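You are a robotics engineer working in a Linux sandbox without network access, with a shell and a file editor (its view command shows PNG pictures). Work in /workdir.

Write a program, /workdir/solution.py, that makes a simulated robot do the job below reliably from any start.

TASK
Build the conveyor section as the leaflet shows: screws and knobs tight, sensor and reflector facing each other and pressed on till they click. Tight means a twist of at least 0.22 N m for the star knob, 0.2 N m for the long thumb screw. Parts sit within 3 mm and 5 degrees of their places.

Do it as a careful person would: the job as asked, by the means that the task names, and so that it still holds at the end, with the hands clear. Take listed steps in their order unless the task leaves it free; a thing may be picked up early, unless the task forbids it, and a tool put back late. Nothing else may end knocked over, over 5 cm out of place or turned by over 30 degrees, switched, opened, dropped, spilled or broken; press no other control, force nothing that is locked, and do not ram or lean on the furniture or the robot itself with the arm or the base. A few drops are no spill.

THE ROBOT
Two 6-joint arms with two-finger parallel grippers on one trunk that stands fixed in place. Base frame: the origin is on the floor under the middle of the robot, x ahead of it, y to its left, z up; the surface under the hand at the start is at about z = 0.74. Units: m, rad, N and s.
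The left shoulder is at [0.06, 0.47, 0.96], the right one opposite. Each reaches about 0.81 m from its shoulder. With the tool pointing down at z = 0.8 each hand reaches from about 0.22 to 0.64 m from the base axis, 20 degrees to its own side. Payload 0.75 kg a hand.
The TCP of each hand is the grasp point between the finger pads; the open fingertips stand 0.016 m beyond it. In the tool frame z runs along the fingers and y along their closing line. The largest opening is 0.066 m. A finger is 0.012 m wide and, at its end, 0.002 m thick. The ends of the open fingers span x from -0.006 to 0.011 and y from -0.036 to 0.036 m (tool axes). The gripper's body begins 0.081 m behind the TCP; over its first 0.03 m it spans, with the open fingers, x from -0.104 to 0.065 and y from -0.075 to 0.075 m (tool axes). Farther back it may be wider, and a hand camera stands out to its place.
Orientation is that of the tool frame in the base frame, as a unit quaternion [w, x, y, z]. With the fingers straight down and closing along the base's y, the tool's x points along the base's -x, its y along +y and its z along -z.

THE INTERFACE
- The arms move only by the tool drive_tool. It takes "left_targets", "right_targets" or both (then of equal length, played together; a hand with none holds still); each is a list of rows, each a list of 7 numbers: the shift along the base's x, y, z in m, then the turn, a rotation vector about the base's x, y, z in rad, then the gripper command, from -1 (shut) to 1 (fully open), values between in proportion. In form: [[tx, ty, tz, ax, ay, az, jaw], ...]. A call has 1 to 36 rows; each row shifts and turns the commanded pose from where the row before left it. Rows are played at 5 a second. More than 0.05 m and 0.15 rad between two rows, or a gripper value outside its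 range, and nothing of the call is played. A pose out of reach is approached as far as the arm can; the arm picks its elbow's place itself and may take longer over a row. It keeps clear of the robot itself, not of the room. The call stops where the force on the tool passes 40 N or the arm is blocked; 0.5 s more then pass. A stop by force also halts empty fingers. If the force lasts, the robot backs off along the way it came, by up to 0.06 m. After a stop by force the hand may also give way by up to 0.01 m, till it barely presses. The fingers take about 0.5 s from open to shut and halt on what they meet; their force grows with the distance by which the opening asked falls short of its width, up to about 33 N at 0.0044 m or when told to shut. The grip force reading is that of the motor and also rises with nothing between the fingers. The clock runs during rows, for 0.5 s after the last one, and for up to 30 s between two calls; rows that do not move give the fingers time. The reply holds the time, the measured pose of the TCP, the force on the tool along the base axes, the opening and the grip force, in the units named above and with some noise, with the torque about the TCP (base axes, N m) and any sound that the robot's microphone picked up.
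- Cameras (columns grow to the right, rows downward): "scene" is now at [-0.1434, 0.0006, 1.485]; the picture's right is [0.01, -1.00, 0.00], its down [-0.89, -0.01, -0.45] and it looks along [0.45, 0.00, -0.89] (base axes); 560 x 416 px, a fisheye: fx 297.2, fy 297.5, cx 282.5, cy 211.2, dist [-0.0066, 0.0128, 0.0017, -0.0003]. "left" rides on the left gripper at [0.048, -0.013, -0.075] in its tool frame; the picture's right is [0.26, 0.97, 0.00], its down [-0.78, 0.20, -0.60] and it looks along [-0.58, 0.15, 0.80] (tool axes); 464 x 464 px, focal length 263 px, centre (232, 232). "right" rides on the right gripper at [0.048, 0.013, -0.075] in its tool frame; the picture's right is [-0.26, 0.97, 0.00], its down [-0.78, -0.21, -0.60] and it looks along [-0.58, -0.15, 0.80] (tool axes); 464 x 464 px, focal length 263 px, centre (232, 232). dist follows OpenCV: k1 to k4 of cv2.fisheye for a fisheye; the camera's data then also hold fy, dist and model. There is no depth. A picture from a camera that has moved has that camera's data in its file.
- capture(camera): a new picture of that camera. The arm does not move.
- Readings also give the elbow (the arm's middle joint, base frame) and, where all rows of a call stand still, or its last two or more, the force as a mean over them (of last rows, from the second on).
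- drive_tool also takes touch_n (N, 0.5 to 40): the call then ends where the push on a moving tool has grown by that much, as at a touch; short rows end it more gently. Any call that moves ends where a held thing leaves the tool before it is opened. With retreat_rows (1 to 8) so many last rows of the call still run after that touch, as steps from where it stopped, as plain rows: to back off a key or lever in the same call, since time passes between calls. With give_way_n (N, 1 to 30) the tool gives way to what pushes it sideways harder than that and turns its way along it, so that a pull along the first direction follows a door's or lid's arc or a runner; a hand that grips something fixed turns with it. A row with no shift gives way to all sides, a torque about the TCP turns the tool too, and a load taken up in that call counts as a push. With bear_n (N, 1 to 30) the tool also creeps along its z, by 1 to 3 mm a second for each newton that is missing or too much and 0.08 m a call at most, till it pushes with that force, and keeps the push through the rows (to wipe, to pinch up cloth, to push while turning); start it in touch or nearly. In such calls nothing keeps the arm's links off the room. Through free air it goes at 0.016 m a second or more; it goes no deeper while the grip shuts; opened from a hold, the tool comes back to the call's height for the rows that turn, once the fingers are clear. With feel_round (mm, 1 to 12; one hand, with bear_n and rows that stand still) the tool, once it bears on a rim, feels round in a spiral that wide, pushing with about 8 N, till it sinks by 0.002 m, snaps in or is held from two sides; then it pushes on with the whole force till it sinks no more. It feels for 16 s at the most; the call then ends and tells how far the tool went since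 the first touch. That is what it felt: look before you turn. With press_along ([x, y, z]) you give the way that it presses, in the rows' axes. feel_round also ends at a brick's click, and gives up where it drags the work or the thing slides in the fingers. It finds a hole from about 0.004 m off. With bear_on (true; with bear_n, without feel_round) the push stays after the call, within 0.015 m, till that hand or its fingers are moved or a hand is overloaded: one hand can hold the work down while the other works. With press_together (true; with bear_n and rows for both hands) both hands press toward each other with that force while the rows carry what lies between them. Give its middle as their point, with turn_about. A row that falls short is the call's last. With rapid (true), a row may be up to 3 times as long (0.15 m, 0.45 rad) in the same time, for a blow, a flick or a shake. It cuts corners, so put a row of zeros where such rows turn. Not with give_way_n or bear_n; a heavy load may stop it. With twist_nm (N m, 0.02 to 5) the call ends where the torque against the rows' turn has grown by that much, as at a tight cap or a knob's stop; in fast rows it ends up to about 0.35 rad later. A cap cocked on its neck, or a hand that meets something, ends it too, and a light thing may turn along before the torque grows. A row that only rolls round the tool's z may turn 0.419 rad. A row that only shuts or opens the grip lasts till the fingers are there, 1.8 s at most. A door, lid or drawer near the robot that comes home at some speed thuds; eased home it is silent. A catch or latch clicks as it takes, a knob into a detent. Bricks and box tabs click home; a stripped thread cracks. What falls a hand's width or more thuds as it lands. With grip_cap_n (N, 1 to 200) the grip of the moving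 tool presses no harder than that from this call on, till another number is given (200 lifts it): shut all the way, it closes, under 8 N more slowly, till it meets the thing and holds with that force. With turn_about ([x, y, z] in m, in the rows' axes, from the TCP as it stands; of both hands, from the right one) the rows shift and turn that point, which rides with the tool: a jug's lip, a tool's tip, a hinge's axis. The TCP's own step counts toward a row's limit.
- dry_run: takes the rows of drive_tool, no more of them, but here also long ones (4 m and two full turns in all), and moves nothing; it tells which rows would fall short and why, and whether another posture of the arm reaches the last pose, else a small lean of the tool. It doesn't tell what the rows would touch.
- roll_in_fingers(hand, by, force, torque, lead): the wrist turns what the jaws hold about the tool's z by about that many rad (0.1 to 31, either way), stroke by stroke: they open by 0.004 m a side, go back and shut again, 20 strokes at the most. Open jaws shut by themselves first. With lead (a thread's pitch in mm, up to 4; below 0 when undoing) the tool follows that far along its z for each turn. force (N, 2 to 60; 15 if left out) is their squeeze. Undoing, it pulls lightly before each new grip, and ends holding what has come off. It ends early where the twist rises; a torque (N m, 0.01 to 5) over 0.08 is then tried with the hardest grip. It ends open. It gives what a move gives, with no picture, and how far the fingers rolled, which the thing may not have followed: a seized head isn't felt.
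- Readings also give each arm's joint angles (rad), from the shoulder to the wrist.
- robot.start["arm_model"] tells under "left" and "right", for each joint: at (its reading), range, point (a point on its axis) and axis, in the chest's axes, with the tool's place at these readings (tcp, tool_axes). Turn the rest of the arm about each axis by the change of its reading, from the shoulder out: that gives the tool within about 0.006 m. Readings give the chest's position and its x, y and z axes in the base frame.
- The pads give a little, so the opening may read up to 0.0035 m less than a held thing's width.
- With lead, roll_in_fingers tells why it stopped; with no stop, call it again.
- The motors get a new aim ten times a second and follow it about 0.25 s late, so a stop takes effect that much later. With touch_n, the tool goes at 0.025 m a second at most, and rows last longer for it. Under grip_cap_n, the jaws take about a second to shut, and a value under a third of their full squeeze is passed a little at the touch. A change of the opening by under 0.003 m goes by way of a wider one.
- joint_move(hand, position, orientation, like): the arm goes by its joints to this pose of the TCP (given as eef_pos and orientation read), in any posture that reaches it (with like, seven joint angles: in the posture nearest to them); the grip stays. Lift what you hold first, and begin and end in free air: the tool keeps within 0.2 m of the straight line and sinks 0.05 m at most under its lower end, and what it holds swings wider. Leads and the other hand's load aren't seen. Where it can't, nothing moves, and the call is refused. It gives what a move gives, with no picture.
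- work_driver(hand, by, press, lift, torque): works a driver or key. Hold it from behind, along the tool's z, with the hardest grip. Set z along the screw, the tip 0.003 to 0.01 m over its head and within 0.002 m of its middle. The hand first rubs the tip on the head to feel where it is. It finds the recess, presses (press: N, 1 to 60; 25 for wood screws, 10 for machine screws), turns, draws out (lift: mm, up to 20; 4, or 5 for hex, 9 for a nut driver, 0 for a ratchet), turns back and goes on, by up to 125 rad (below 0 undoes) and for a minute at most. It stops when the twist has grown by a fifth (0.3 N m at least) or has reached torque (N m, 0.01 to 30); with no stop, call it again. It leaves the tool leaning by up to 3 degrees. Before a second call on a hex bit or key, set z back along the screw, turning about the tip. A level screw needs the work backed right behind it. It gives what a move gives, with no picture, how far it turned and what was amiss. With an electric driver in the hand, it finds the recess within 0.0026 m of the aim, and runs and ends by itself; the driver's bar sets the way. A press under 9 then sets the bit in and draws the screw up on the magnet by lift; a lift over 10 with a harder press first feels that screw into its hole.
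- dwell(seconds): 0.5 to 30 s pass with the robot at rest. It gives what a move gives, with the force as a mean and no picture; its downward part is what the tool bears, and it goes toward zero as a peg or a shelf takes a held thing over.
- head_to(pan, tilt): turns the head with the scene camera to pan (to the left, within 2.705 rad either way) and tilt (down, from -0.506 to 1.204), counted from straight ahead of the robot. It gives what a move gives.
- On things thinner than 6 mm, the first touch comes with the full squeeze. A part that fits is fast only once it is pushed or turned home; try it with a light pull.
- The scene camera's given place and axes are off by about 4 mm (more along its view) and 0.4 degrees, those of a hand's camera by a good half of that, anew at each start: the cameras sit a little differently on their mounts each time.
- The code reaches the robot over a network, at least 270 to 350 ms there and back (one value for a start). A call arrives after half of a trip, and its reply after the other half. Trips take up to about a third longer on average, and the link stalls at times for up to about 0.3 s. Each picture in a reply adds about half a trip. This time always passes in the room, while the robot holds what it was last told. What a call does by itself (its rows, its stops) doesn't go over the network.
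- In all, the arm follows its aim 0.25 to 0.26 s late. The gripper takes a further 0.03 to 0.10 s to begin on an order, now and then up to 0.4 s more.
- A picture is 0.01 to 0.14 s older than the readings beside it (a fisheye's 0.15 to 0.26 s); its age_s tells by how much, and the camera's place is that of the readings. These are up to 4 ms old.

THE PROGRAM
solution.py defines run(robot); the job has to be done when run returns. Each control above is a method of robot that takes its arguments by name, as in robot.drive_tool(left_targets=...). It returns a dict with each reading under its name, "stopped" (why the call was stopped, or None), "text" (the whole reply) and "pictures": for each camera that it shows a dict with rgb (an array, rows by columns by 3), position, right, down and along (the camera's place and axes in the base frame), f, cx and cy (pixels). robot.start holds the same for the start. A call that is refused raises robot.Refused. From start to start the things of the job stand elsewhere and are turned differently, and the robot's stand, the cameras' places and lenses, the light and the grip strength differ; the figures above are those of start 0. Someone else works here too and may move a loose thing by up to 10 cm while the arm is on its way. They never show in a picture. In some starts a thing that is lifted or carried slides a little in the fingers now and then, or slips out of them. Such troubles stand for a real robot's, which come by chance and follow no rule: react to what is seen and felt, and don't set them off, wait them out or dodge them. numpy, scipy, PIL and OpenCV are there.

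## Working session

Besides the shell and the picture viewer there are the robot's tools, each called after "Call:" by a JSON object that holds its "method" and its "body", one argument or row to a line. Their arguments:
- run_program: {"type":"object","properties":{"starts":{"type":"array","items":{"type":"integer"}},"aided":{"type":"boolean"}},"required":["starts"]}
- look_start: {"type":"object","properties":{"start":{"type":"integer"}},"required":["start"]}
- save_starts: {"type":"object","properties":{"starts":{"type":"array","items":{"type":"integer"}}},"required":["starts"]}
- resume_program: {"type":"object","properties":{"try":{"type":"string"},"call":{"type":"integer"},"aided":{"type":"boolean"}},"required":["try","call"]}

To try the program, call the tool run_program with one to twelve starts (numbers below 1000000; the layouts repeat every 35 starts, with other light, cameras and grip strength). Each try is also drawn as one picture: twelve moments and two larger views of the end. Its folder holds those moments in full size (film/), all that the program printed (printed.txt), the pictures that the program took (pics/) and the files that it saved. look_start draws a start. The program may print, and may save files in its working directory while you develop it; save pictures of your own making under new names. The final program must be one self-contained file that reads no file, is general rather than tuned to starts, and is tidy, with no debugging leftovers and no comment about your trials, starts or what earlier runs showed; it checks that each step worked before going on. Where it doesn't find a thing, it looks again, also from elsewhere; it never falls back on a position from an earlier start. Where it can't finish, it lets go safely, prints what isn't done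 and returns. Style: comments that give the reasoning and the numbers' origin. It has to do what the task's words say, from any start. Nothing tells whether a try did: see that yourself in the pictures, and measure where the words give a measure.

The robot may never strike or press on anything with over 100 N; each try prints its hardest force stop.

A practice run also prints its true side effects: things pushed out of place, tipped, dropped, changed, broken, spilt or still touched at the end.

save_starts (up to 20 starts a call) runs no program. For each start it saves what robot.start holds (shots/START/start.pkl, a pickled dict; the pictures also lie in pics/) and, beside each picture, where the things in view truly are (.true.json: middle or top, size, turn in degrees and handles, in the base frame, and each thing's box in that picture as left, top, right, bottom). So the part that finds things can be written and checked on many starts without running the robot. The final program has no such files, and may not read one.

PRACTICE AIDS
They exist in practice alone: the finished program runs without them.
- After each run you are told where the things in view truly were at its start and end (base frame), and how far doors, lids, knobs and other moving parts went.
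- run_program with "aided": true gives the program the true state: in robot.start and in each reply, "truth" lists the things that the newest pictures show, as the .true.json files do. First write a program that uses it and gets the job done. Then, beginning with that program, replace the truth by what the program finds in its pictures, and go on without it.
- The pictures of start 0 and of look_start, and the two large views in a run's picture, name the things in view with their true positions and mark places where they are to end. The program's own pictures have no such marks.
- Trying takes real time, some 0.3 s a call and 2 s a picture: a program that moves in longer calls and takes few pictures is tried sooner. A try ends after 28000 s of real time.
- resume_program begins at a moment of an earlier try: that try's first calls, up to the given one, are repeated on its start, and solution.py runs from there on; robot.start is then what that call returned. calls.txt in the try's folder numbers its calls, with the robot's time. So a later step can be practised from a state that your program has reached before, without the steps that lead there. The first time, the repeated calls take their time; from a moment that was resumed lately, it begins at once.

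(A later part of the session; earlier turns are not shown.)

```bash
cd /workdir; ls; ls dev; wc -l src/*.py; cat mk.sh; cat dev/all.sh; ps aux | head -20
```

```text
dev
mk.sh
old
pics
runs
shots
solution.py
src
start0
all.sh
base.py
c1.pkl
c1.py
c2.py
c3.py
c4.py
c5.py
c6.pkl
c6.py
crop.py
d1.py
d2.py
dbg.py
e1.py
e2.py
e3.py
e4.py
e5.py
e6.py
ed.py
f1.py
f2.pkl
f2.py
f3.pkl
f3.py
f4.py
f5.py
f6.py
f7.py
f8.py
fixa.pkl
fixb.pkl
g1.py
g2.py
g3.py
kin.py
kin0.py
m.png
mon.sh
mont.py
norollers.py
o1.py
o2.py
o3.py
off.py
p1.py
plot.py
rep.py
s1.py
s10.py
s11.py
s2.py
s3.py
s4.py
s5.py
s6.py
s7.py
s8.py
s9.py
summ.py
summ2.py
t1.py
t2.py
t3.py
t4.py
t5.py
t6.py
t7.py
vis0.py
x1.py
x2.py
x3.py
x4.py
x5.py
xl.py
y1.py
   137 src/p1_math.py
   305 src/p2_vision.py
   209 src/p3_parts.py
   177 src/p4_overview.py
   326 src/p5_robot.py
   283 src/p6_bench.py
   272 src/p7_hands.py
   440 src/p8_job.py
  2149 total
#!/bin/bash
# mk.sh out extra...
out=$1; shift
cat /workdir/src/p*.py /workdir/dev/dbg.py "$@" > $out
#!/bin/bash
cd /workdir; cat src/p*.py dev/dbg.py dev/o2.py > /tmp/o2.py; export OMP_NUM_THREADS=1; L=(${@:-$(seq 0 34)}); A=(); B=(); for i in ${!L[@]}; do if ((i%2)); then A+=(${L[$i]}); else B+=(${L[$i]}); fi; done
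(timeout 570 python3 /tmp/o2.py ${A[@]} > /tmp/o2a.log 2>&1 &  timeout 570 python3 /tmp/o2.py ${B[@]} > /tmp/o2b.log 2>&1; wait); sort -n /tmp/o2a.log /tmp/o2b.log | cut -c1-230
USER       PID %CPU %MEM    VSZ   RSS TTY      STAT START   TIME COMMAND
root         1  0.2  0.3  66268 13808 ?        S<Ll Dec22   1:04 /process_api --firecracker-init --addr 0.0.0.0:2024 --max-ws-buffer-size 32768 --block-local-connections --log-vsock-port 5002 --control-vsock-port 5001 --listen-vsock-port 2024 --tcp-readiness-only --auth-required
root         2  0.0  0.0      0     0 ?        S    Dec22   0:00 [kthreadd]
root         3  0.0  0.0      0     0 ?        S    Dec22   0:00 [pool_workqueue_release]
root         4  0.0  0.0      0     0 ?        I<   Dec22   0:00 [kworker/R-rcu_gp]
root         5  0.0  0.0      0     0 ?        I<   Dec22   0:00 [kworker/R-sync_wq]
root         6  0.0  0.0      0     0 ?        I<   Dec22   0:00 [kworker/R-kvfree_rcu_reclaim]
root         7  0.0  0.0      0     0 ?        I<   Dec22   0:00 [kworker/R-slub_flushwq]
root         8  0.0  0.0      0     0 ?        I<   Dec22   0:00 [kworker/R-netns]
root        10  0.0  0.0      0     0 ?        I<   Dec22   0:00 [kworker/0:0H-kblockd]
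root        13  0.0  0.0      0     0 ?        I<   Dec22   0:00 [kworker/R-mm_percpu_wq]
root        14  0.0  0.0      0     0 ?        S    Dec22   0:00 [ksoftirqd/0]
root        15  0.0  0.0      0     0 ?        I    Dec22   0:02 [rcu_preempt]
root        16  0.0  0.0      0     0 ?        S    Dec22   0:00 [rcu_exp_par_gp_kthread_worker/0]
root        17  0.0  0.0      0     0 ?        S    Dec22   0:00 [rcu_exp_gp_kthread_worker]
root        18  0.0  0.0      0     0 ?        S    Dec22   0:00 [migration/0]
root        19  0.0  0.0      0     0 ?        I<   Dec22   0:00 [kworker/R-vmap_drain]
root        20  0.0  0.0      0     0 ?        I<   Dec22   0:00 [kworker/R-vmap_drain_helpers]
root        21  0.0  0.0      0     0 ?        S    Dec22   0:00 [cpuhp/0]
root        22  0.0  0.0      0     0 ?        S    Dec22   0:00 [cpuhp/1]
```

```bash
cd /workdir; cat src/p1*.py src/p2*.py
```

```text
import math
from collections import namedtuple
from functools import cached_property, lru_cache
from itertools import product

import cv2
import numpy as np
from scipy.spatial.transform import Rotation

MM = 0.001
DEG = math.pi / 180
TABLE = 0.74  # height of the bench, from the robot's description
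EX, EY, EZ = np.eye(3)


# ---------------------------------------------------------------- geometry
# Poses are 4 x 4 matrices in the base frame unless their name says otherwise.

def rot(vector):
    if np.ndim(vector) > 1:
        return Rotation.from_rotvec(vector).as_matrix()
    return cv2.Rodrigues(np.asarray(vector, float))[0]


def rotvec(matrix):
    return Rotation.from_matrix(matrix).as_rotvec()


def pose(R=np.eye(3), p=(0, 0, 0)):
    T = np.eye(4)
    T[:3, :3], T[:3, 3] = R, p
    return T


def flat(x, y, yaw=0.0, z=TABLE):
    return pose(rot(EZ * yaw), (x, y, z))


def at(x=0, y=0, z=0, R=np.eye(3)):
    """A pose given in millimetres."""
    return pose(R, np.array([x, y, z]) * MM)


def inv(T):
    return pose(T[:3, :3].T, -T[:3, :3].T @ T[:3, 3])


def carry(T, points):
    return np.asarray(points) @ T[:3, :3].T + T[:3, 3]


def shifted(T, step):
    return pose(T[:3, :3], T[:3, 3] + step)


def raised(T, height):
    return shifted(T, EZ * height)


def spins(T, axis, degrees):
    """T turned about one of its own axes by each of these angles."""
    return [T @ pose(rot(axis * d * DEG)) for d in degrees]


def swivelled(T, point, turn):
    """T turned about a point by a rotation vector."""
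    return pose(rot(turn), point) @ shifted(T, -point)


def nudged(T, d):
    """T shifted by d[:3] and turned about its own origin by d[3:], both in base axes."""
    return pose(rot(d[3:]) @ T[:3, :3], T[:3, 3] + d[:3])


def gap(A, B):
    """The nudge that takes B to A."""
    return np.r_[A[:3, 3] - B[:3, 3], rotvec(A[:3, :3] @ B[:3, :3].T)]


def norm(v):
    return float(np.linalg.norm(v))


def unit(v):
    v = np.asarray(v, float)
    return v / np.maximum(np.linalg.norm(v, axis=-1, keepdims=True), 1e-12)


def heading(T):
    return math.atan2(T[1, 0], T[0, 0])


def wrap(angle):
    return (angle + math.pi) % (2 * math.pi) - math.pi


def angle_between(a, b):
    return math.acos(np.clip(unit(a) @ unit(b), -1, 1))


# ---------------------------------------------------------------- arm kinematics
# Link lengths and joint ranges are those of robot.start["arm_model"]. Joint angles
# here are six, and all count the same way round on both arms.

SIGN = {"left": 1, "right": -1}
UPPER_ARM, ELBOW_OFFSET, FOREARM, HAND = 0.3, 0.0595, 0.3, 0.1997
JOINT_LOW = np.array([-3.05, -1.81, 0.04, -3.05, -1.83, -3.05])
JOINT_HIGH = np.array([3.05, 1.22, 3.10, 3.05, 2.19, 3.05])
DOWN = np.diag([-1.0, 1.0, -1.0])


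def forward(shoulder, q):
    """The tool's pose at joint angles q, and its Jacobian."""
    links = ((2, (0, 0, 0)), (1, (ELBOW_OFFSET, 0, UPPER_ARM)), (1, (0, 0, FOREARM)),
             (2, (0, 0, 0)), (1, (0, 0, 0)), (2, (0, 0, HAND)))
    R, p, points, axes = np.eye(3), shoulder, [], []
    for angle, (axis, link) in zip(q, links):
        points.append(p)
        axes.append(R[:, axis])
        c, s = math.cos(angle), math.sin(angle)
        R = R @ ([[c, -s, 0], [s, c, 0], [0, 0, 1]] if axis == 2 else [[c, 0, s], [0, 1, 0], [-s, 0, c]])
        p = p + R @ link
    return pose(R, p), np.vstack([np.cross(axes, p - np.array(points)).T, np.transpose(axes)])


def inverse(shoulder, T):
    """Joint angles for a tool pose with the elbow up; past its reach the arm is left nearly straight."""
    w = T[:3, 3] - HAND * T[:3, 2] - shoulder
    upper, offset = math.hypot(ELBOW_OFFSET, UPPER_ARM), math.atan2(ELBOW_OFFSET, UPPER_ARM)
    bend = math.acos(np.clip((w @ w - upper ** 2 - FOREARM ** 2) / (2 * upper * FOREARM), -1, 0.998))
    swing = math.atan2(w[1], w[0])
    pitch = (math.atan2(math.hypot(w[0], w[1]), w[2]) - offset
             - math.atan2(FOREARM * math.sin(bend), upper + FOREARM * math.cos(bend)))
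    W = (rot(EZ * swing) @ rot(EY * (pitch + bend + offset))).T @ T[:3, :3]
    return np.array([swing, pitch, bend + offset, math.atan2(W[1, 2], W[0, 2]),
                     math.acos(np.clip(W[2, 2], -1, 1)), math.atan2(W[2, 1], -W[2, 0])])


# ---------------------------------------------------------------- pictures and outlines

class Shape:
    """A thing's outline for edge matching, and the solids that can hide it. Sizes go in as mm."""

    def __init__(self, spacing):
        self.spacing = spacing
        self.points, self.tangents = np.zeros((0, 3)), np.zeros((0, 3))
        self.boxes, self.rods = [], []

    def path(self, *corners):
        for a, b in zip(np.array(corners[:-1], float), np.array(corners[1:], float)):
            count = max(1, round(norm(b - a) / self.spacing))
            along = (np.arange(count)[:, None] + 0.5) / count
            self.points = np.vstack([self.points, (a + (b - a) * along) * MM])
            self.tangents = np.vstack([self.tangents, np.tile(unit(b - a), (count, 1))])

    def ring(self, centre, radius, axis=2):
        count = max(10, round(2 * math.pi * radius / self.spacing))
        turn = np.arange(count + 1) * 2 * math.pi / count
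        circle = np.c_[np.cos(turn), np.sin(turn), 0 * turn] * radius / math.cos(math.pi / count)
        for a, b in zip(np.roll(circle, axis + 1, 1)[:-1] + centre, np.roll(circle, axis + 1, 1)[1:] + centre):
            self.points = np.vstack([self.points, (a + b) / 2 * MM])
            self.tangents = np.vstack([self.tangents, unit(b - a)])

    def box(self, a, b, edges=False):
        low, high = np.minimum(a, b), np.maximum(a, b)
        self.boxes.append((low * MM, high * MM))
        if edges:
            around = [(low[0], low[1]), (high[0], low[1]), (high[0], high[1]), (low[0], high[1])]
            for z in (low[2], high[2]):
                self.path(*[(*c, z) for c in around + around[:1]])
            for c in around:
                self.path((*c, low[2]), (*c, high[2]))

    def rod(self, start, length, radius, axis=2, rims=(), outline=True):
        """A cylinder along one of the thing's axes; rims names the ends (0, 1) that show as edges."""
        count = max(2, round(length / self.spacing)) if outline else 0
        self.rods.append((np.array(start) * MM, length * MM, radius * MM, axis, count))
        for end in rims:
            self.ring(np.array(start) + np.eye(3)[axis] * length * end, radius, axis)

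    def outline(self, eye):
        """Edge points with their tangents; a cylinder's two side lines depend on the eye's place."""
        points, tangents = [self.points], [self.tangents]
        for start, length, radius, axis, count in self.rods:
            along = np.eye(3)[axis]
            out = eye - start - along * (eye - start)[axis]
            cos = min(radius / max(norm(out), 1e-9), 1.0)
            line = start + np.outer((np.arange(count) + 0.5) / max(count, 1) * length, along)
            for side in (-1, 1):
                sideways = side * math.sqrt(1 - cos ** 2) * np.cross(along, unit(out))
                points.append(line + radius * (cos * unit(out) + sideways))
                tangents.append(np.tile(along, (count, 1)))
        return np.vstack(points), np.vstack(tangents)

    def hides(self, points, eye, grow=-0.4 * MM):
        """Which points have one of the solids between them and the eye."""
        ray = eye - points
        ray = np.where(np.abs(ray) < 1e-9, 1e-9, ray)
        hidden = np.zeros(len(points), bool)
        if self.boxes:
            low, high = np.array(self.boxes).transpose(1, 0, 2)
            t0 = (low - grow - points[:, None]) / ray[:, None]
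            t1 = (high + grow - points[:, None]) / ray[:, None]
            hidden |= (np.minimum(t0, t1).max(2).clip(0) < np.maximum(t0, t1).min(2).clip(None, 1)).any(1)
        for start, length, radius, axis, _ in self.rods:
            o, d = np.roll(points - start, -axis - 1, 1), np.roll(ray, -axis - 1, 1)
            a, b = (d[:, :2] ** 2).sum(1), (o[:, :2] * d[:, :2]).sum(1)
            root = np.sqrt((b ** 2 - a * ((o[:, :2] ** 2).sum(1) - (radius + grow) ** 2)).clip(0))
            t0, t1 = (-grow - o[:, 2]) / d[:, 2], (length + grow - o[:, 2]) / d[:, 2]
            enter = np.maximum((-b - root) / a, np.minimum(t0, t1)).clip(0)
            hidden |= enter < np.minimum((-b + root) / a, np.maximum(t0, t1)).clip(None, 1)
        return hidden

    def distance(self, points):
        """Each point's distance from the solids; 0 inside them."""
        nearest = np.full(len(points), np.inf)
        if self.boxes:
            low, high = np.array(self.boxes).transpose(1, 0, 2)
            outside = np.maximum(low - points[:, None], points[:, None] - high).clip(0)
            nearest = np.sqrt((outside ** 2).sum(2).min(1))
        for start, length, radius, axis, _ in self.rods:
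            o = np.roll(points - start, -axis - 1, 1)
            nearest = np.minimum(nearest, np.hypot((np.hypot(o[:, 0], o[:, 1]) - radius).clip(0),
                                                   np.maximum(-o[:, 2], o[:, 2] - length).clip(0)))
        return nearest

    @cached_property
    def bounds(self):
        corners = np.vstack([self.points] + [np.array(box) for box in self.boxes])
        return corners.min(0), corners.max(0)

    @cached_property
    def middle(self):
        return sum(self.bounds) / 2

    @cached_property
    def solids(self):
        """The corners of each solid."""
        corners = [np.array([(x, y, z) for x, y, z in product(*np.transpose(box))]) for box in self.boxes]
        circle = [(math.cos(a), math.sin(a)) for a in np.arange(12) * math.pi / 6]
        for start, length, radius, axis, _ in self.rods:
            corners.append(start + np.roll([(radius * c, radius * s, h) for c, s in circle for h in (0, length)], axis + 1, 1))
        return corners

    @cached_property
    def size(self):
        return norm(self.bounds[1] - self.bounds[0])

    @cached_property
    def skin(self):
        """A thinned set of surface points, for collision checks."""
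        points = np.vstack([self.outline(self.middle + eye)[0] for eye in np.eye(3)])
        return points[np.unique(np.round(points / 0.008), axis=0, return_index=True)[1]]


class View:
    """One picture with its camera's pose T (columns: right, down, along)."""

    EDGE = 0.02  # the slope of sqrt(brightness) per pixel at which an edge counts half

    def __init__(self, picture):
        self.rgb = np.asarray(picture["rgb"])
        self.focal = np.array([picture["f"], picture.get("fy", picture["f"])])
        self.centre = np.array([picture["cx"], picture["cy"]]) - 0.5
        self.fisheye = picture.get("dist")
        u, _, v = np.linalg.svd(np.c_[picture["right"], picture["down"], picture["along"]])
        self.T = pose(u @ v, picture["position"])
        self.blind = np.zeros(self.rgb.shape[:2], np.uint8)  # pixels that the fingers cover
        self.screens = []  # (shape, pose) of things known to stand in the view
        self.frame_score = 0.0
        # Scaled to a like brightness, and the root evens out the grain of dark and bright parts.
        level = np.percentile(self.rgb[::4, ::4].max(2), 75)
        smooth = cv2.GaussianBlur(np.sqrt(self.rgb.astype(np.float32) * (0.6 / max(level, 30)) + 0.01), (0, 0), 0.7)
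        self.gx = cv2.Sobel(smooth, -1, 1, 0, scale=1 / 8)
        self.gy = cv2.Sobel(smooth, -1, 0, 1, scale=1 / 8)
        self.maps = None

    def pixels(self, points):
        P = carry(inv(self.T), points)
        if self.fisheye is None:
            return P[..., :2] / np.maximum(P[..., 2:], 1e-3) * self.focal + self.centre
        radius = np.maximum(np.linalg.norm(P[..., :2], axis=-1, keepdims=True), 1e-9)
        angle = np.arctan2(radius, P[..., 2:])
        bent = angle * np.polyval([*self.fisheye[::-1], 1], angle ** 2)
        return P[..., :2] / radius * bent * self.focal + self.centre

    def sees(self, pixels):
        i = np.round(pixels).astype(int)
        ok = (i >= 2).all(-1) & (i < np.array(self.blind.shape[::-1]) - 2).all(-1)
        ok[ok] = self.blind[i[ok][:, 1], i[ok][:, 0]] == 0
        return ok

    def normals(self, points, tangents):
        along = unit(self.pixels(points + 1e-4 * tangents) - self.pixels(points))
        return np.stack([-along[..., 1], along[..., 0]], -1)

    def cone(self, shape, T):
        """The direction in which a shape is seen, and roughly its angular radius."""
        ray = carry(T, shape.middle) - self.T[:3, 3]
        distance = norm(ray)
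        return ray / distance, 0.6 * shape.size / distance

    def edges(self, shape, T):
        """The visible edge points of a shape at pose T, and their tangents."""
        eye = carry(inv(T), self.T[:3, 3])
        local, tangents = shape.outline(eye)
        points = carry(T, local)
        keep = np.flatnonzero(self.sees(self.pixels(points)))
        keep = keep[~shape.hides(local[keep], eye)]
        sight, size = self.cone(shape, T)
        for other, where in self.screens:
            other_sight, other_size = self.cone(other, where)
            if norm(sight - other_sight) < size + other_size and (other is not shape or norm(where[:3, 3] - T[:3, 3]) > 0.015):
                back = inv(where)
                keep = keep[~other.hides(carry(back, points[keep]), carry(back, self.T[:3, 3]), grow=0.5 * MM)]
        return points[keep], tangents[keep] @ T[:3, :3].T

    def match(self, pixels, normals, reach):
        """For each point the offset along its normal to the likeliest parallel edge, and that edge's weight."""
        steps = np.arange(-reach - 1, reach + 1.01, 0.5)
        along = np.c_[normals[:, 1], -normals[:, 0]]
        gx = gy = 0
        for k in (-1.2, 0, 1.2):
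            where = ((pixels + k * along)[:, None] + normals[:, None] * steps[:, None]).astype(np.float32)
            gx = gx + cv2.remap(self.gx, where, None, cv2.INTER_LINEAR) / 3
            gy = gy + cv2.remap(self.gy, where, None, cv2.INTER_LINEAR) / 3
        across, beside = (np.linalg.norm(gx * d[:, 0, None, None] + gy * d[:, 1, None, None], axis=2)
                          for d in (normals, along))
        g = (across - beside).clip(0)
        mid = g[:, 1:-1]
        weight = mid ** 2 / (mid ** 2 + self.EDGE ** 2) * (mid > g[:, :-2]) * (mid >= g[:, 2:])
        k = np.argmax(weight * np.exp(-0.5 * (steps[1:-1] / (0.6 * reach)) ** 2), 1)
        row = np.arange(len(pixels))
        a, b, c = g[row, k], g[row, k + 1], g[row, k + 2]
        peak = 0.25 * (a - c) / np.minimum(a - 2 * b + c, -1e-9)
        return steps[k + 1] + peak * (weight[row, k] > 0), weight[row, k]

    def agreement(self, points, tangents):
        """Mean edge strength under each of several outlines (first axis); quick and blurred, for searching."""
        if self.maps is None:
            self.maps = []
            for turn in np.arange(8) * math.pi / 8:
                c, s = math.cos(turn), math.sin(turn)
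                g = (np.linalg.norm(self.gx * c + self.gy * s, axis=2)
                     - 1.5 * np.linalg.norm(self.gy * c - self.gx * s, axis=2)).clip(0)
                self.maps.append(cv2.GaussianBlur(g * g / (g * g + self.EDGE ** 2), (0, 0), 1.6))
            self.maps = np.array(self.maps)
        middle = len(points) // 2
        normals = self.normals(points[middle], tangents)
        bins = np.round(np.arctan2(normals[:, 1], normals[:, 0]) / (math.pi / 8)).astype(int) % 8
        pixels = self.pixels(points)
        seen = self.sees(pixels)
        i = np.round(pixels).astype(int) * seen[..., None]
        return np.where(seen, self.maps[bins, i[..., 1], i[..., 0]], 0.08).mean(1)


class Fit:
    """A pose found by edge matching. score is the share of the outline that met an edge,
    count the number of visible outline points, and sureness the inverse covariance of a nudge."""

    def __init__(self, T, score=0.0, count=0, sureness=np.zeros((6, 6))):
        self.T, self.score, self.count, self.sureness = T, score, count, sureness


def spread(shift_mm, turn_deg, axes=np.eye(3)):
    """Inverse covariance of a nudge with these deviations along and about the given axes."""
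    W = np.zeros((6, 6))
    W[:3, :3] = axes @ np.diag(1 / (np.ones(3) * shift_mm * MM) ** 2) @ axes.T
    W[3:, 3:] = axes @ np.diag(1 / (np.ones(3) * turn_deg * DEG) ** 2) @ axes.T
    return W


def robust_step(J, offsets, weights, reach, prior, pull):
    """Weighted least squares that discounts stray matches. Neighbouring points err alike,
    so each counts as if it were only good to the search reach."""
    step = np.zeros(J.shape[1])
    for _ in range(4):
        w = weights / (1 + ((offsets - J @ step) / (0.4 * reach)) ** 2) / reach ** 2
        step = np.linalg.solve((J.T * w) @ J + prior, (J.T * w) @ offsets + prior @ pull)
    return step, weights * np.exp(-0.5 * ((offsets - J @ step) / 0.8) ** 2), (J.T * w) @ J


def fit(view, shape, T, prior, expected=None, reaches=(6, 4, 3, 2, 1.5, 1.5)):
    """Pulls a shape from pose T onto the picture's edges, held to the expected pose by the prior."""
    expected = T if expected is None else expected
    for reach in reaches:
        points, tangents = view.edges(shape, T)
        if len(points) < 12:
            return Fit(T)
        pixels, normals = view.pixels(points), view.normals(points, tangents)
        offsets, weights = view.match(pixels, normals, reach)
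        J = np.stack([((view.pixels(points + 1e-5 * e) - pixels) * normals).sum(1) / 1e-5 for e in np.eye(3)], 1)
        J = np.c_[J, np.cross(points - T[:3, 3], J)]
        step, met, sureness = robust_step(J, offsets, weights, reach, prior, gap(expected, T))
        T = nudged(T, step)
    # Many parallel edges count little more than a few, or the sides of a long thing would outvote its ends.
    crowding = 0.02 + ((normals @ normals[::1 + len(points) // 100].T) ** 8).mean(1)
    return Fit(T, float(np.average(met, weights=crowding ** -0.8)), len(points), sureness)


def search(view, shape, T, span, turns, keep=4):
    """The likeliest poses among T slid up to span over the table and turned about the vertical."""
    step = 2.5 * norm(T[:3, 3] - view.T[:3, 3]) / view.focal[0]  # the edge maps are that many pixels wide
    grid = np.arange(-math.ceil(span / step), math.ceil(span / step) + 1) * step
    slides = np.array([(x, y, 0) for x in grid for y in grid])
    middle = carry(T, shape.middle)
    found = []
    for turn in turns:
        turned = swivelled(T, middle, EZ * turn)
        points, tangents = view.edges(shape, turned)
        if len(points) >= 12:
            some = slice(None, None, 1 + len(points) // 160)
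            scores = view.agreement(points[some] + slides[:, None], tangents[some])
            for _ in range(keep):
                k = np.argmax(scores)
                found.append((scores[k], turn, slides[k], shifted(turned, slides[k])))
                scores[np.linalg.norm(slides - slides[k], axis=1) < 2.5 * step] = -1
    size = np.ptp(shape.points, axis=0).max() / 2
    chosen = []
    for _, turn, slide, where in sorted(found, key=lambda f: -f[0]):
        if len(chosen) < keep and all(norm(slide - s) + abs(wrap(turn - t)) * size > 2.4 * step for t, s, _ in chosen):
            chosen.append((turn, slide, where))
    return [where for _, _, where in chosen]


def search_aim(view, shape, T, keep=6):
    """The likeliest poses if the camera is aimed up to 7 degrees otherwise than it reads."""
    points, tangents = view.edges(shape, T)
    if len(points) < 12:
        return []
    some, eye = slice(None, None, 1 + len(points) // 250), view.T[:3, 3]
    grid = np.arange(-32, 33, 2.5) / view.focal[0]
    turns = np.array([(a, b, c * DEG) for a in grid for b in grid for c in (-6, -4, -2, 0, 2, 4, 6)])
    Rs = rot(turns @ view.T[:3, :3].T)
    scores = view.agreement(np.einsum("kij,nj->kni", Rs, points[some] - eye) + eye, tangents[some])
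    found = []
    for _ in range(keep):
        k = np.argmax(scores)
        found.append(pose(Rs[k], eye - Rs[k] @ eye) @ T)
        scores[np.linalg.norm((turns - turns[k])[:, :2], axis=1) < 7 / view.focal[0]] = -1
    return found
```

```bash
cd /workdir; cat src/p3*.py src/p4*.py
```

```text
# ---------------------------------------------------------------- the parts
# Sizes (mm) were measured by fitting these outlines to close hand-camera pictures.

SLOTS = [-148 + 50 * k for k in range(6)]  # along the frame, whose x points to the end plate
WALL_Y, WALL_TOP, AXLE_Z = 77, 56, 45.3
GUIDE_PIN, STUD, SENSOR_PIN = -123, -23, 77
STUD_TOP, SENSOR_PIN_TOP = 88, 90
PLATE_TOP, HOLE_X, HOLE_Y = 42, 157, 36


def frame_shape():
    s = Shape(5)
    for m in (-1, 1):
        inner, outer, back = m * 65.8, m * 88, m * 80  # a wall's two faces, and the back of its slots
        s.box((-173, inner, 7.5), (173, outer, 41.3))
        s.box((-173, back, 39), (127, outer, WALL_TOP))
        s.path((173, outer, 7.5), (-173, outer, 7.5), (-173, outer, WALL_TOP), (127, outer, WALL_TOP),
               (127, outer, 41.3), (173, outer, 41.3), (173, outer, 7.5))
        s.path((127, inner, 7.5), (-173, inner, 7.5), (-173, inner, WALL_TOP), (-173, outer, WALL_TOP))
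        s.path((127, inner, 41.3), (127, inner, WALL_TOP), (127, outer, WALL_TOP))
        ends = [-173] + [x + e * 7.5 for x in SLOTS for e in (-1, 1)] + [127]
        for a, b in zip(ends[::2], ends[1::2]):
            s.path((a, inner, WALL_TOP), (b, inner, WALL_TOP))
            s.box((a, inner, 39), (b, outer, WALL_TOP))
            s.box((max(a - 2.8, -173), inner, 39), (min(b + 2.8, 127), outer, 52))
        for x in SLOTS:
            s.path((x - 7.5, back, WALL_TOP), (x + 7.5, back, WALL_TOP))
            s.path((x - 4.7, inner, 41.3), (x + 4.7, inner, 41.3))
            for e in (-1, 1):
                s.path((x + e * 7.5, back, WALL_TOP), (x + e * 7.5, inner, WALL_TOP),
                       (x + e * 4.7, inner, 52), (x + e * 4.7, inner, 41.3))
                s.path((x + e * 4.7, inner, 52), (x + e * 4.7, back, 52))
        for x, top, radius in ((GUIDE_PIN, 76.5, 3.75), (STUD, STUD_TOP, 3.6), (SENSOR_PIN, SENSOR_PIN_TOP, 3.75)):
            s.rod((x, m * WALL_Y, WALL_TOP), top - WALL_TOP - 0.8, radius)
            s.ring((x, m * WALL_Y, top - 0.5), radius - 0.3)
        s.ring((HOLE_X, m * HOLE_Y, PLATE_TOP), 4)
    for x in (-155, -23):  # cross members
        s.box((x - 12, -66, 9), (x + 12, 66, 25.5))
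        for e in (-12, 12):
            for z in (9, 25.5):
                s.path((x + e, -66, z), (x + e, 66, z))
    s.box((127, -67, 9), (173, 67, PLATE_TOP))
    s.path((127, -66, PLATE_TOP), (127, 66, PLATE_TOP))
    s.path((173, -88, PLATE_TOP), (173, 88, PLATE_TOP))
    return s


def roller_shape(half=61, radius=14, axle=3.6, end=78):
    s = Shape(3)
    s.rod((-half, 0, 0), 2 * half, radius, axis=0, rims=(0, 1))
    s.rod((-end, 0, 0), end - half, axle, axis=0, rims=(0,))
    s.rod((half, 0, 0), end - half, axle, axis=0, rims=(1,))
    return s


def rail_shape(half=146, width=11, height=22, hole=4.5):
    s = Shape(4)
    s.box((-half, -width, 0), (half, width, height), edges=True)
    for x in (-100, 0, 100):
        s.ring((x, 0, height), hole)
    return s


def stop_shape(front=-22, wall=-14, back=14, base=8, half=55.8, top=44, hole=4.3, pad=-26, low=15, high=39, side=51):
    """The end stop, with its origin under the middle between its holes and its bumper toward -x."""
    s = Shape(3)
    profile = [(front, 0), (front, top), (wall, top), (wall, base), (back, base), (back, 0)]
    s.box((front, -half, 0), (wall, half, top))
    s.box((front, -half, 0), (back, half, base))
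    s.box((pad, -side, low), (front + 1, side, high))
    for m in (-1, 1):
        s.path(*[(x, m * half, z) for x, z in profile + profile[:1]])
        s.ring((0, m * HOLE_Y, base), hole)
    for x, z in profile:
        s.path((x, -half, z), (x, half, z))
    s.path((pad, -side, high), (pad, -side, low), (pad, side, low), (pad, side, high))
    return s


def screw_shape(thread=16, neck=57, length=71, core=3.8, shank=6.9, head=12.6):
    """The thumb screw, standing on its tip."""
    s = Shape(2)
    s.rod((0, 0, 0), thread, core, rims=(0,))
    s.rod((0, 0, thread), neck - thread, shank, rims=(0,))
    s.rod((0, 0, neck), length - neck, head, rims=(0, 1))
    return s


def knob_shape(hub=8.7, under=15.4, rim=22.8, top=25, mean=16.96, lobe=2.36, face=0.88, recess=0.32):
    """The star knob, with one of its five lobes toward x. Its top face and recess are smaller stars."""
    s = Shape(3)
    s.rod((0, 0, 0), under, hub, rims=(0,))
    turn = np.linspace(0, 2 * math.pi, 51)
    star = (mean + lobe * np.cos(5 * turn))[:, None] * np.c_[np.cos(turn), np.sin(turn)]
    for outline, z in ((star, under), (star, rim), (star * face, top), (star[::2] * recess, top)):
        s.path(*[(x, y, z) for x, y in outline])
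    for size, low, high in ((1, under, rim), (face, rim, top)):
        s.rod((0, 0, low), high - low, size * (mean - lobe) - 0.3, outline=False)
        for tip in star[:50:10]:
            s.rod((*size * (tip - 6 * unit(tip)), low), high - low, size * 5.8, outline=False)
    return s


def eye_shape(socket=10, under=14, half=9.7, wide=11.5, top=39.4, tip=8.8, tail=-6.1, wing=7.4):
    """The light sensor or its reflector, facing x like the white arrow on its top."""
    s = Shape(2)
    s.rod((0, 0, 0), under, socket, rims=(0,))
    s.box((-half, -wide, under), (half, wide, top), edges=True)
    s.path((tip, 0, top), (tail, wing, top), (tail, -wing, top), (tip, 0, top))
    return s


def block_shape():
    s = Shape(4)
    s.box((-60, -25, 0), (60, 25, 20), edges=True)
    for x in (-35, 35):
        s.ring((x, 0, 20), 4.3)
    return s


def leaflet_shape():
    """An A3 board, with its origin in the middle of its lower edge."""
    s = Shape(10)
    s.box((0, -210, 0), (6, 210, 297))
    s.path((0, -210, 0), (0, 210, 0), (0, 210, 297), (0, -210, 297), (0, -210, 0))
    return s


FRAME = frame_shape()
PAD = np.array([3, 0, 10]) * MM  # the middle of the finger pads in the tool frame


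class Kind:
    """A kind of thing: how it looks, lies and is gripped.

    rest: its pose when it lies on the table at x = y = yaw = 0.
    turns: how many like poses it has in a full turn on the table."""

    def __init__(self, name, shape, rest, turns, grasps=()):
        self.name, self.shape, self.rest, self.turns = name, shape, rest, turns
        self.grasps = sorted(grasps, key=lambda g: abs(g.lean))

    def freedom(self, span):
        """The prior for fitting it as it lies. A screw may rest on its tip or on its shoulder."""
        rise, tilt = (1.5, 2) if self is SCREW else (0.7, 0.3)
        return spread((span / MM, span / MM, rise), (tilt, tilt, 20))

    def rests(self, T):
        """The heights at which it may lie: a roller in its rack is 8 mm higher than one on the table."""
        if self is ROLLER and T[2, 3] < TABLE + 0.03:
            return [raised(T, TABLE + z * MM - T[2, 3]) for z in (22, 14)]
        return [T]

    def lying(self, x, y, yaw):
        """Its pose on the table with its middle over x, y."""
        T = flat(0, 0, yaw) @ self.rest
        return shifted(T, np.r_[[x, y] - carry(T, self.shape.middle)[:2], 0])

    def alike(self, T):
        """Poses that come to the same as T, since the part is round or alike at both ends."""
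        if self is ROLLER:
            return [S for end in spins(T, EZ, (0, 180)) for S in spins(end, EX, range(-42, 43, 6))]
        return spins(T, EZ, range(0, 360, {SCREW: 12, KNOB: 30, RAIL: 180}.get(self, 360)))


# tool: the tool's pose in the part's frame. skews: by how many degrees the open fingers may come at it askew.
Grasp = namedtuple("Grasp", "tool width cost lean skews")


def grasps(point, width, yaws=(0, 180), leans=range(-60, 43, 6), cost=0.0, skews=(0,)):
    """Grasps with this point (mm) between the pads. The tool points along the part's -z, turned by
    each yaw and then leant about its closing line by each lean (degrees)."""
    turns = [(rot(EZ * yaw * DEG) @ DOWN @ rot(EY * lean * DEG), lean) for yaw in yaws for lean in leans]
    return [Grasp(pose(R, np.array(point) * MM - R @ PAD), width * MM, cost, lean, skews) for R, lean in turns]


ROLLER = Kind("roller", roller_shape(), at(z=14), 2, grasps((0, 0, 0), 28, skews=(0, -22, 22, -42, 42)))
RAIL = Kind("guide rail", rail_shape(), at(), 2,
            [g for x in (-30, -15, 0, 15, 30) for g in grasps((x, 0, 13), 22, cost=abs(x) / 25)])
STOP = Kind("end stop", stop_shape(), at(), 1, grasps((-20, 0, 33), 12, (90, 270), skews=(0, -20, 20, -40, 40)))
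# The screw lies on its head's rim and its tip. It is gripped with the camera on the tip's side.
SCREW = Kind("thumb screw", screw_shape(), at(z=3.5, R=rot(EY * 82 * DEG)), 1,
             grasps((0, 0, 64), 25, [0], range(-106, -39, 6))
             + grasps((-2, 0, 34), 14, [0], range(-124, -63, 6), 1.5, (0, -25, 25, -45, 45)))
# The knob is gripped with its axis on the tool's, so that the wrist alone can turn it.
KNOB = Kind("star knob", knob_shape(), at(), 5, grasps((-3, 0, 19.5), 35, [0]))
EYE_GRASPS = (grasps((0, 0, 30), 24, skews=(0, -22, 22))
              + grasps((0, 0, 34), 21, (90, 270), cost=0.3, skews=(0, -22, 22)))
SENSOR = Kind("light sensor", eye_shape(), at(), 1, EYE_GRASPS)
REFLECTOR = Kind("reflector", SENSOR.shape, at(), 1, EYE_GRASPS)
BASE = Kind("frame", FRAME, at(), 1)
BLOCK = Kind("wooden block", block_shape(), at(), 2)
LEAFLET = Kind("leaflet", leaflet_shape(), at(z=5, R=rot(EY * 30 * DEG)), 1)

# How many there are of each kind, and the merit (see Overview) that parts true finds from false ones.
STOCK = {RAIL: (2, 0.33), STOP: (1, 0.25), BLOCK: (1, 0.24), ROLLER: (6, 0.22),
         SENSOR: (1, 0.1), REFLECTOR: (1, 0.17), SCREW: (2, 0.22), KNOB: (2, 0.24)}


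class Thing:
    """Something on the bench. seat is its pose in the frame's axes, while it rests on the frame."""

    def __init__(self, kind, T):
        self.kind, self.shape, self.name, self.T, self.seat = kind, kind.shape, kind.name, T, None

    @property
    def centre(self):
        return carry(self.T, self.shape.middle)

# ---------------------------------------------------------------- finding things in a wide view

CELL = 0.003
GRID = np.stack(np.meshgrid(np.arange(0.18, 0.95, CELL), np.arange(-0.81, 0.81, CELL), indexing="ij"), -1)


def blur(a, sigma):
    return cv2.GaussianBlur(a.astype(np.float32), (0, 0), sigma)


def grown(mask, cells):
    return cv2.dilate(mask.astype(np.uint8), cv2.getStructuringElement(cv2.MORPH_ELLIPSE, (2 * cells + 1,) * 2)) > 0


def ramp(value, low, high):
    return ((value - low) / (high - low)).clip(0, 1)


def level(points, height):
    """Points of the plan, at a height over the table."""
    return np.concatenate([points, np.full((*points.shape[:-1], 1), TABLE + height)], -1)


@lru_cache(maxsize=None)
def footprint(kind, yaw):
    """The cells under a lying part, in a window round its middle."""
    half = round(kind.shape.size / 2 / CELL) + 8
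    if yaw:
        turn = cv2.getRotationMatrix2D((half, half), yaw / DEG, 1)
        return cv2.warpAffine(footprint(kind, 0).astype(np.float32), turn, (2 * half + 1,) * 2) > 0.5
    window = np.stack(np.meshgrid(*[np.arange(-half, half + 1) * CELL] * 2, indexing="ij"), -1)
    back = inv(kind.lying(0, 0, 0))
    return kind.shape.hides(carry(back, level(window, 0).reshape(-1, 3)), carry(back, 99 * EZ), 0).reshape(2 * half + 1, -1)


def cells_under(solids):
    cells = np.zeros(GRID.shape[:2], bool)
    for shape, T in solids:
        for corners in shape.solids:
            outline = np.round((carry(T, corners)[:, :2] - GRID[0, 0]) / CELL).astype(np.int32)
            cv2.fillConvexPoly(cells.view(np.uint8), cv2.convexHull(outline[:, ::-1].copy()), 1)
    return cells


def overlap(image, mask):
    """The mean of an image under a mask, for every place of the mask."""
    return cv2.filter2D(image.astype(np.float32), -1, mask / mask.sum(), borderType=cv2.BORDER_CONSTANT)


class Overview:
    """What stands out from the bench in a picture. The bench's colour changes smoothly with light and
    sheen, so it is followed outward from its bluest-green patches for as long as no edge is met."""

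    def __init__(self, view, bench=None):
        """bench: the cells of the bench's top, if they are known already."""
        self.view = view
        r, g, b = np.moveaxis(np.log(view.rgb.astype(np.float32) + 10), -1, 0)
        colour = blur(np.stack([(r + g + b) / 3, r - g, g - b], -1), 0.6)
        soft = blur(colour, 0.9)
        slope = np.hypot(cv2.Sobel(soft, -1, 1, 0), cv2.Sobel(soft, -1, 0, 1)).max(2) / 8
        central = self.covered((np.abs(GRID - (0.55, 0)) < (0.22, 0.6)).all(2) if bench is None else bench) & (slope < 0.03)
        if central.sum() < 200:
            central = slope <= np.median(slope)
        teal = central & (colour[..., 1] < np.percentile(colour[central][:, 1], 20) + 0.15)
        teal &= np.abs(colour[..., 2] - np.median(colour[teal][:, 2])) < 0.12
        bare = teal = ~grown(~teal, 1)
        for _ in range(12):
            small = cv2.resize(np.dstack([colour * bare[..., None], bare]), None, fx=0.5, fy=0.5,
                               interpolation=cv2.INTER_AREA)
            small = blur(small, 1.8) + 0.02 * blur(small, 6) + 1e-4 * small.mean((0, 1))
            bright, red, yellow = np.moveaxis(colour - cv2.resize(small[..., :3] / small[..., 3:], r.shape[::-1]), -1, 0)
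            # Grey parts differ from the bench by 0.25 to 0.4 in log red over green; shadows darken it by up to 0.5.
            odd = np.max([red / 0.22, bright / 0.4, -bright / 0.75, np.abs(yellow) / 0.25], 0).clip(0, 1)
            smooth = (odd < 0.4) & (slope < 0.04) & (view.blind == 0)
            patches = cv2.connectedComponents(smooth.astype(np.uint8), connectivity=4)[1]
            bare = np.isin(patches, patches[teal]) & smooth
        self.bare = self.plan(bare | (odd < 0.4) & grown(bare, 2) & (bright > -0.2), 0) > 0.5
        self.odd = odd
        plain = odd * ramp(np.abs(yellow), 0.4, 0.25)
        warm = ramp(yellow, 0.1, 0.25)  # strong light washes the colours out, so these are lenient
        self.signs = {BASE: odd, LEAFLET: odd, ROLLER: plain, RAIL: plain * ramp(bright, -0.2, 0.4),
                      STOP: odd * (0.4 + 0.3 * warm + 0.3 * ramp(yellow, 0.4, 0.7)), BLOCK: odd * (0.55 + 0.45 * warm),
                      SENSOR: ramp(yellow, -0.08, -0.3), REFLECTOR: warm * ramp(red, 0.35, 0.7),
                      KNOB: plain * ramp(bright, 0.7, 0.2), SCREW: np.maximum(plain, ramp(bright, -0.3, -0.7))}
        if bench is None:
            hull = cv2.convexHull(np.argwhere(self.bare | (np.abs(GRID - (0.55, 0)) < 0.01).all(2))[:, ::-1].astype(np.int32))
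            bench = ~grown(cv2.fillConvexPoly(np.zeros(self.bare.shape, np.uint8), hull, 1) == 0, 2)
        self.bench, self.on_bench = bench, self.covered(bench)
        self.open = view.blind == 0  # pixels that are not yet accounted for

    def covered(self, cells):
        """The pixels that show these cells of the table."""
        pixels = self.view.pixels(level(GRID[cells], 0))
        mask = np.zeros(self.view.blind.shape, bool)
        mask[tuple(np.round(pixels[self.view.sees(pixels)]).astype(int).T[::-1])] = True
        return ~grown(~grown(mask, 4), 4)

    def plan(self, image, height):
        """An image of the picture's size, laid out on GRID at a height over the table."""
        pixels = self.view.pixels(level(GRID, height)).astype(np.float32)
        return cv2.remap(image.astype(np.float32), pixels, None, cv2.INTER_LINEAR)

    def silhouette(self, shape, T):
        mask = np.zeros(self.view.blind.shape, np.uint8)
        for corners in shape.solids:
            pixels = self.view.pixels(carry(T, corners)).clip(-2000, 2500)
            cv2.fillConvexPoly(mask, cv2.convexHull(np.round(pixels).astype(np.int32)), 1)
        return mask > 0

    def account_for(self, solids, margin=2):
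        for shape, T in solids:
            self.open = self.open & ~grown(self.silhouette(shape, T), margin)

    def guesses(self, kind, keep, allowed):
        """The likeliest poses of a lying part: its colour fills its footprint, and the bench shows round it."""
        height = carry(kind.lying(0, 0, 0), kind.shape.middle)[2] - TABLE + 0.006 * (kind is ROLLER)
        inside, around = (self.plan(a * self.open * self.on_bench, height) for a in (self.signs[kind], self.odd))
        best, yaws = np.zeros(inside.shape), np.zeros(inside.shape)
        for yaw in np.arange(0, math.pi, max(0.015 / kind.shape.size, 4 * DEG)) if kind.shape.size > 0.07 else [0]:
            body = footprint(kind, yaw)
            score = overlap(inside, body) * (1 - 0.7 * overlap(around, grown(body, 4 if kind is ROLLER else 6) & ~grown(body, 1)))
            yaws[score > best] = yaw
            best = np.maximum(best, score)
        best *= allowed
        while keep and best.max() > 0.12:
            k = np.unravel_index(np.argmax(best), best.shape)
            yield raised(kind.lying(*GRID[k], yaws[k]), 0.006 * (kind is ROLLER))
            best[np.linalg.norm((GRID - GRID[k]) @ rot(EZ * yaws[k])[:2, :2] / (0.02 + kind.shape.size / 6, 0.025), axis=2) < 1] = 0
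            keep -= 1

    def blocked(self):
        """The cells beyond the bench or under something that is not accounted for. Shadows stand out less than that."""
        return grown(~grown(self.plan(self.odd * self.open, 0.004) < 0.85, 1), 1) | ~self.bench

    def find_large(self, kind, x, turns):
        """The frame or the leaflet, by its edges alone, anywhere near the middle of the bench."""
        starts = search(self.view, kind.shape, kind.lying(x, 0.03, 0), 0.24, np.array(turns) * DEG, 8)
        fits = [fit(self.view, kind.shape, T, kind.freedom(0.02), reaches=(4, 2.5, 1.5, 1.5)) for T in starts]
        best = max(fits, key=lambda f: f.score * self.tint(kind, f.T), default=Fit(None))
        if kind is BASE and best.count:  # end for end it looks much the same, so that is always tried too
            turned = search(self.view, FRAME, best.T, 0.008, [math.pi], 3)
            fits = [best] + [fit(self.view, FRAME, T, kind.freedom(0.02), reaches=(4, 2.5, 1.5, 1.5)) for T in turned]
            best = max(fits, key=lambda f: f.score)
        return best

    def find(self, kind, keep, allowed):
        """Edge fits of a lying part round the likeliest places."""
        step = min(0.008 / kind.shape.size, 12 * DEG)
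        if kind.shape.size < 0.1:
            span, turns = 0.3 * kind.shape.size, np.arange(0, 2 * math.pi / kind.turns, step)
        else:
            span, turns = 0.015, [k * step + half for k in range(-3, 4) for half in (0, math.pi)[:3 - kind.turns]]
        for guess in self.guesses(kind, keep, allowed):
            yield max((fit(self.view, kind.shape, T, kind.freedom(span), reaches=(4, 2.5, 1.5, 1.5))
                       for rest in kind.rests(guess) for T in search(self.view, kind.shape, rest, span, turns, 4)),
                      key=lambda f: f.score, default=Fit(guess))

    def tint(self, kind, T):
        """How much of a part's silhouette has its colour and is not yet accounted for.
        A part may overhang the bench, but the floor there tells less."""
        mask = self.silhouette(kind.shape, T) & (self.view.blind == 0)
        return float((self.signs[kind] * self.open * (0.5 + 0.5 * self.on_bench))[mask].mean()) if mask.any() else 0.0

    def merit(self, kind, found):
        """How well a fit stands for a part that is seen whole: its edges match, it has the colour, and the bench
        shows beyond both its ends. (An outline also fits on a piece of something longer, but then that goes on.)"""
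        mask = self.silhouette(kind.shape, found.T)
        if not found.count or self.view.sees(self.view.pixels(carry(found.T, kind.shape.skin))).mean() < 0.97:
            return 0.0
        unseen = self.view.blind > 0
        ring = grown(mask, 6) & ~grown(mask, 2) & (self.open & self.on_bench | unseen)
        body = np.argwhere(mask)
        lengthwise = np.linalg.eigh(np.cov(body.T))[1][:, 1]
        along, odd = np.argwhere(ring) @ lengthwise, np.maximum(self.odd, unseen)[ring]
        ends = along < (body @ lengthwise).min() + 1, along > (body @ lengthwise).max() - 1
        return found.score * self.tint(kind, found.T) * (1 - max(odd[end].sum() / (end.sum() + 3) for end in ends))
```

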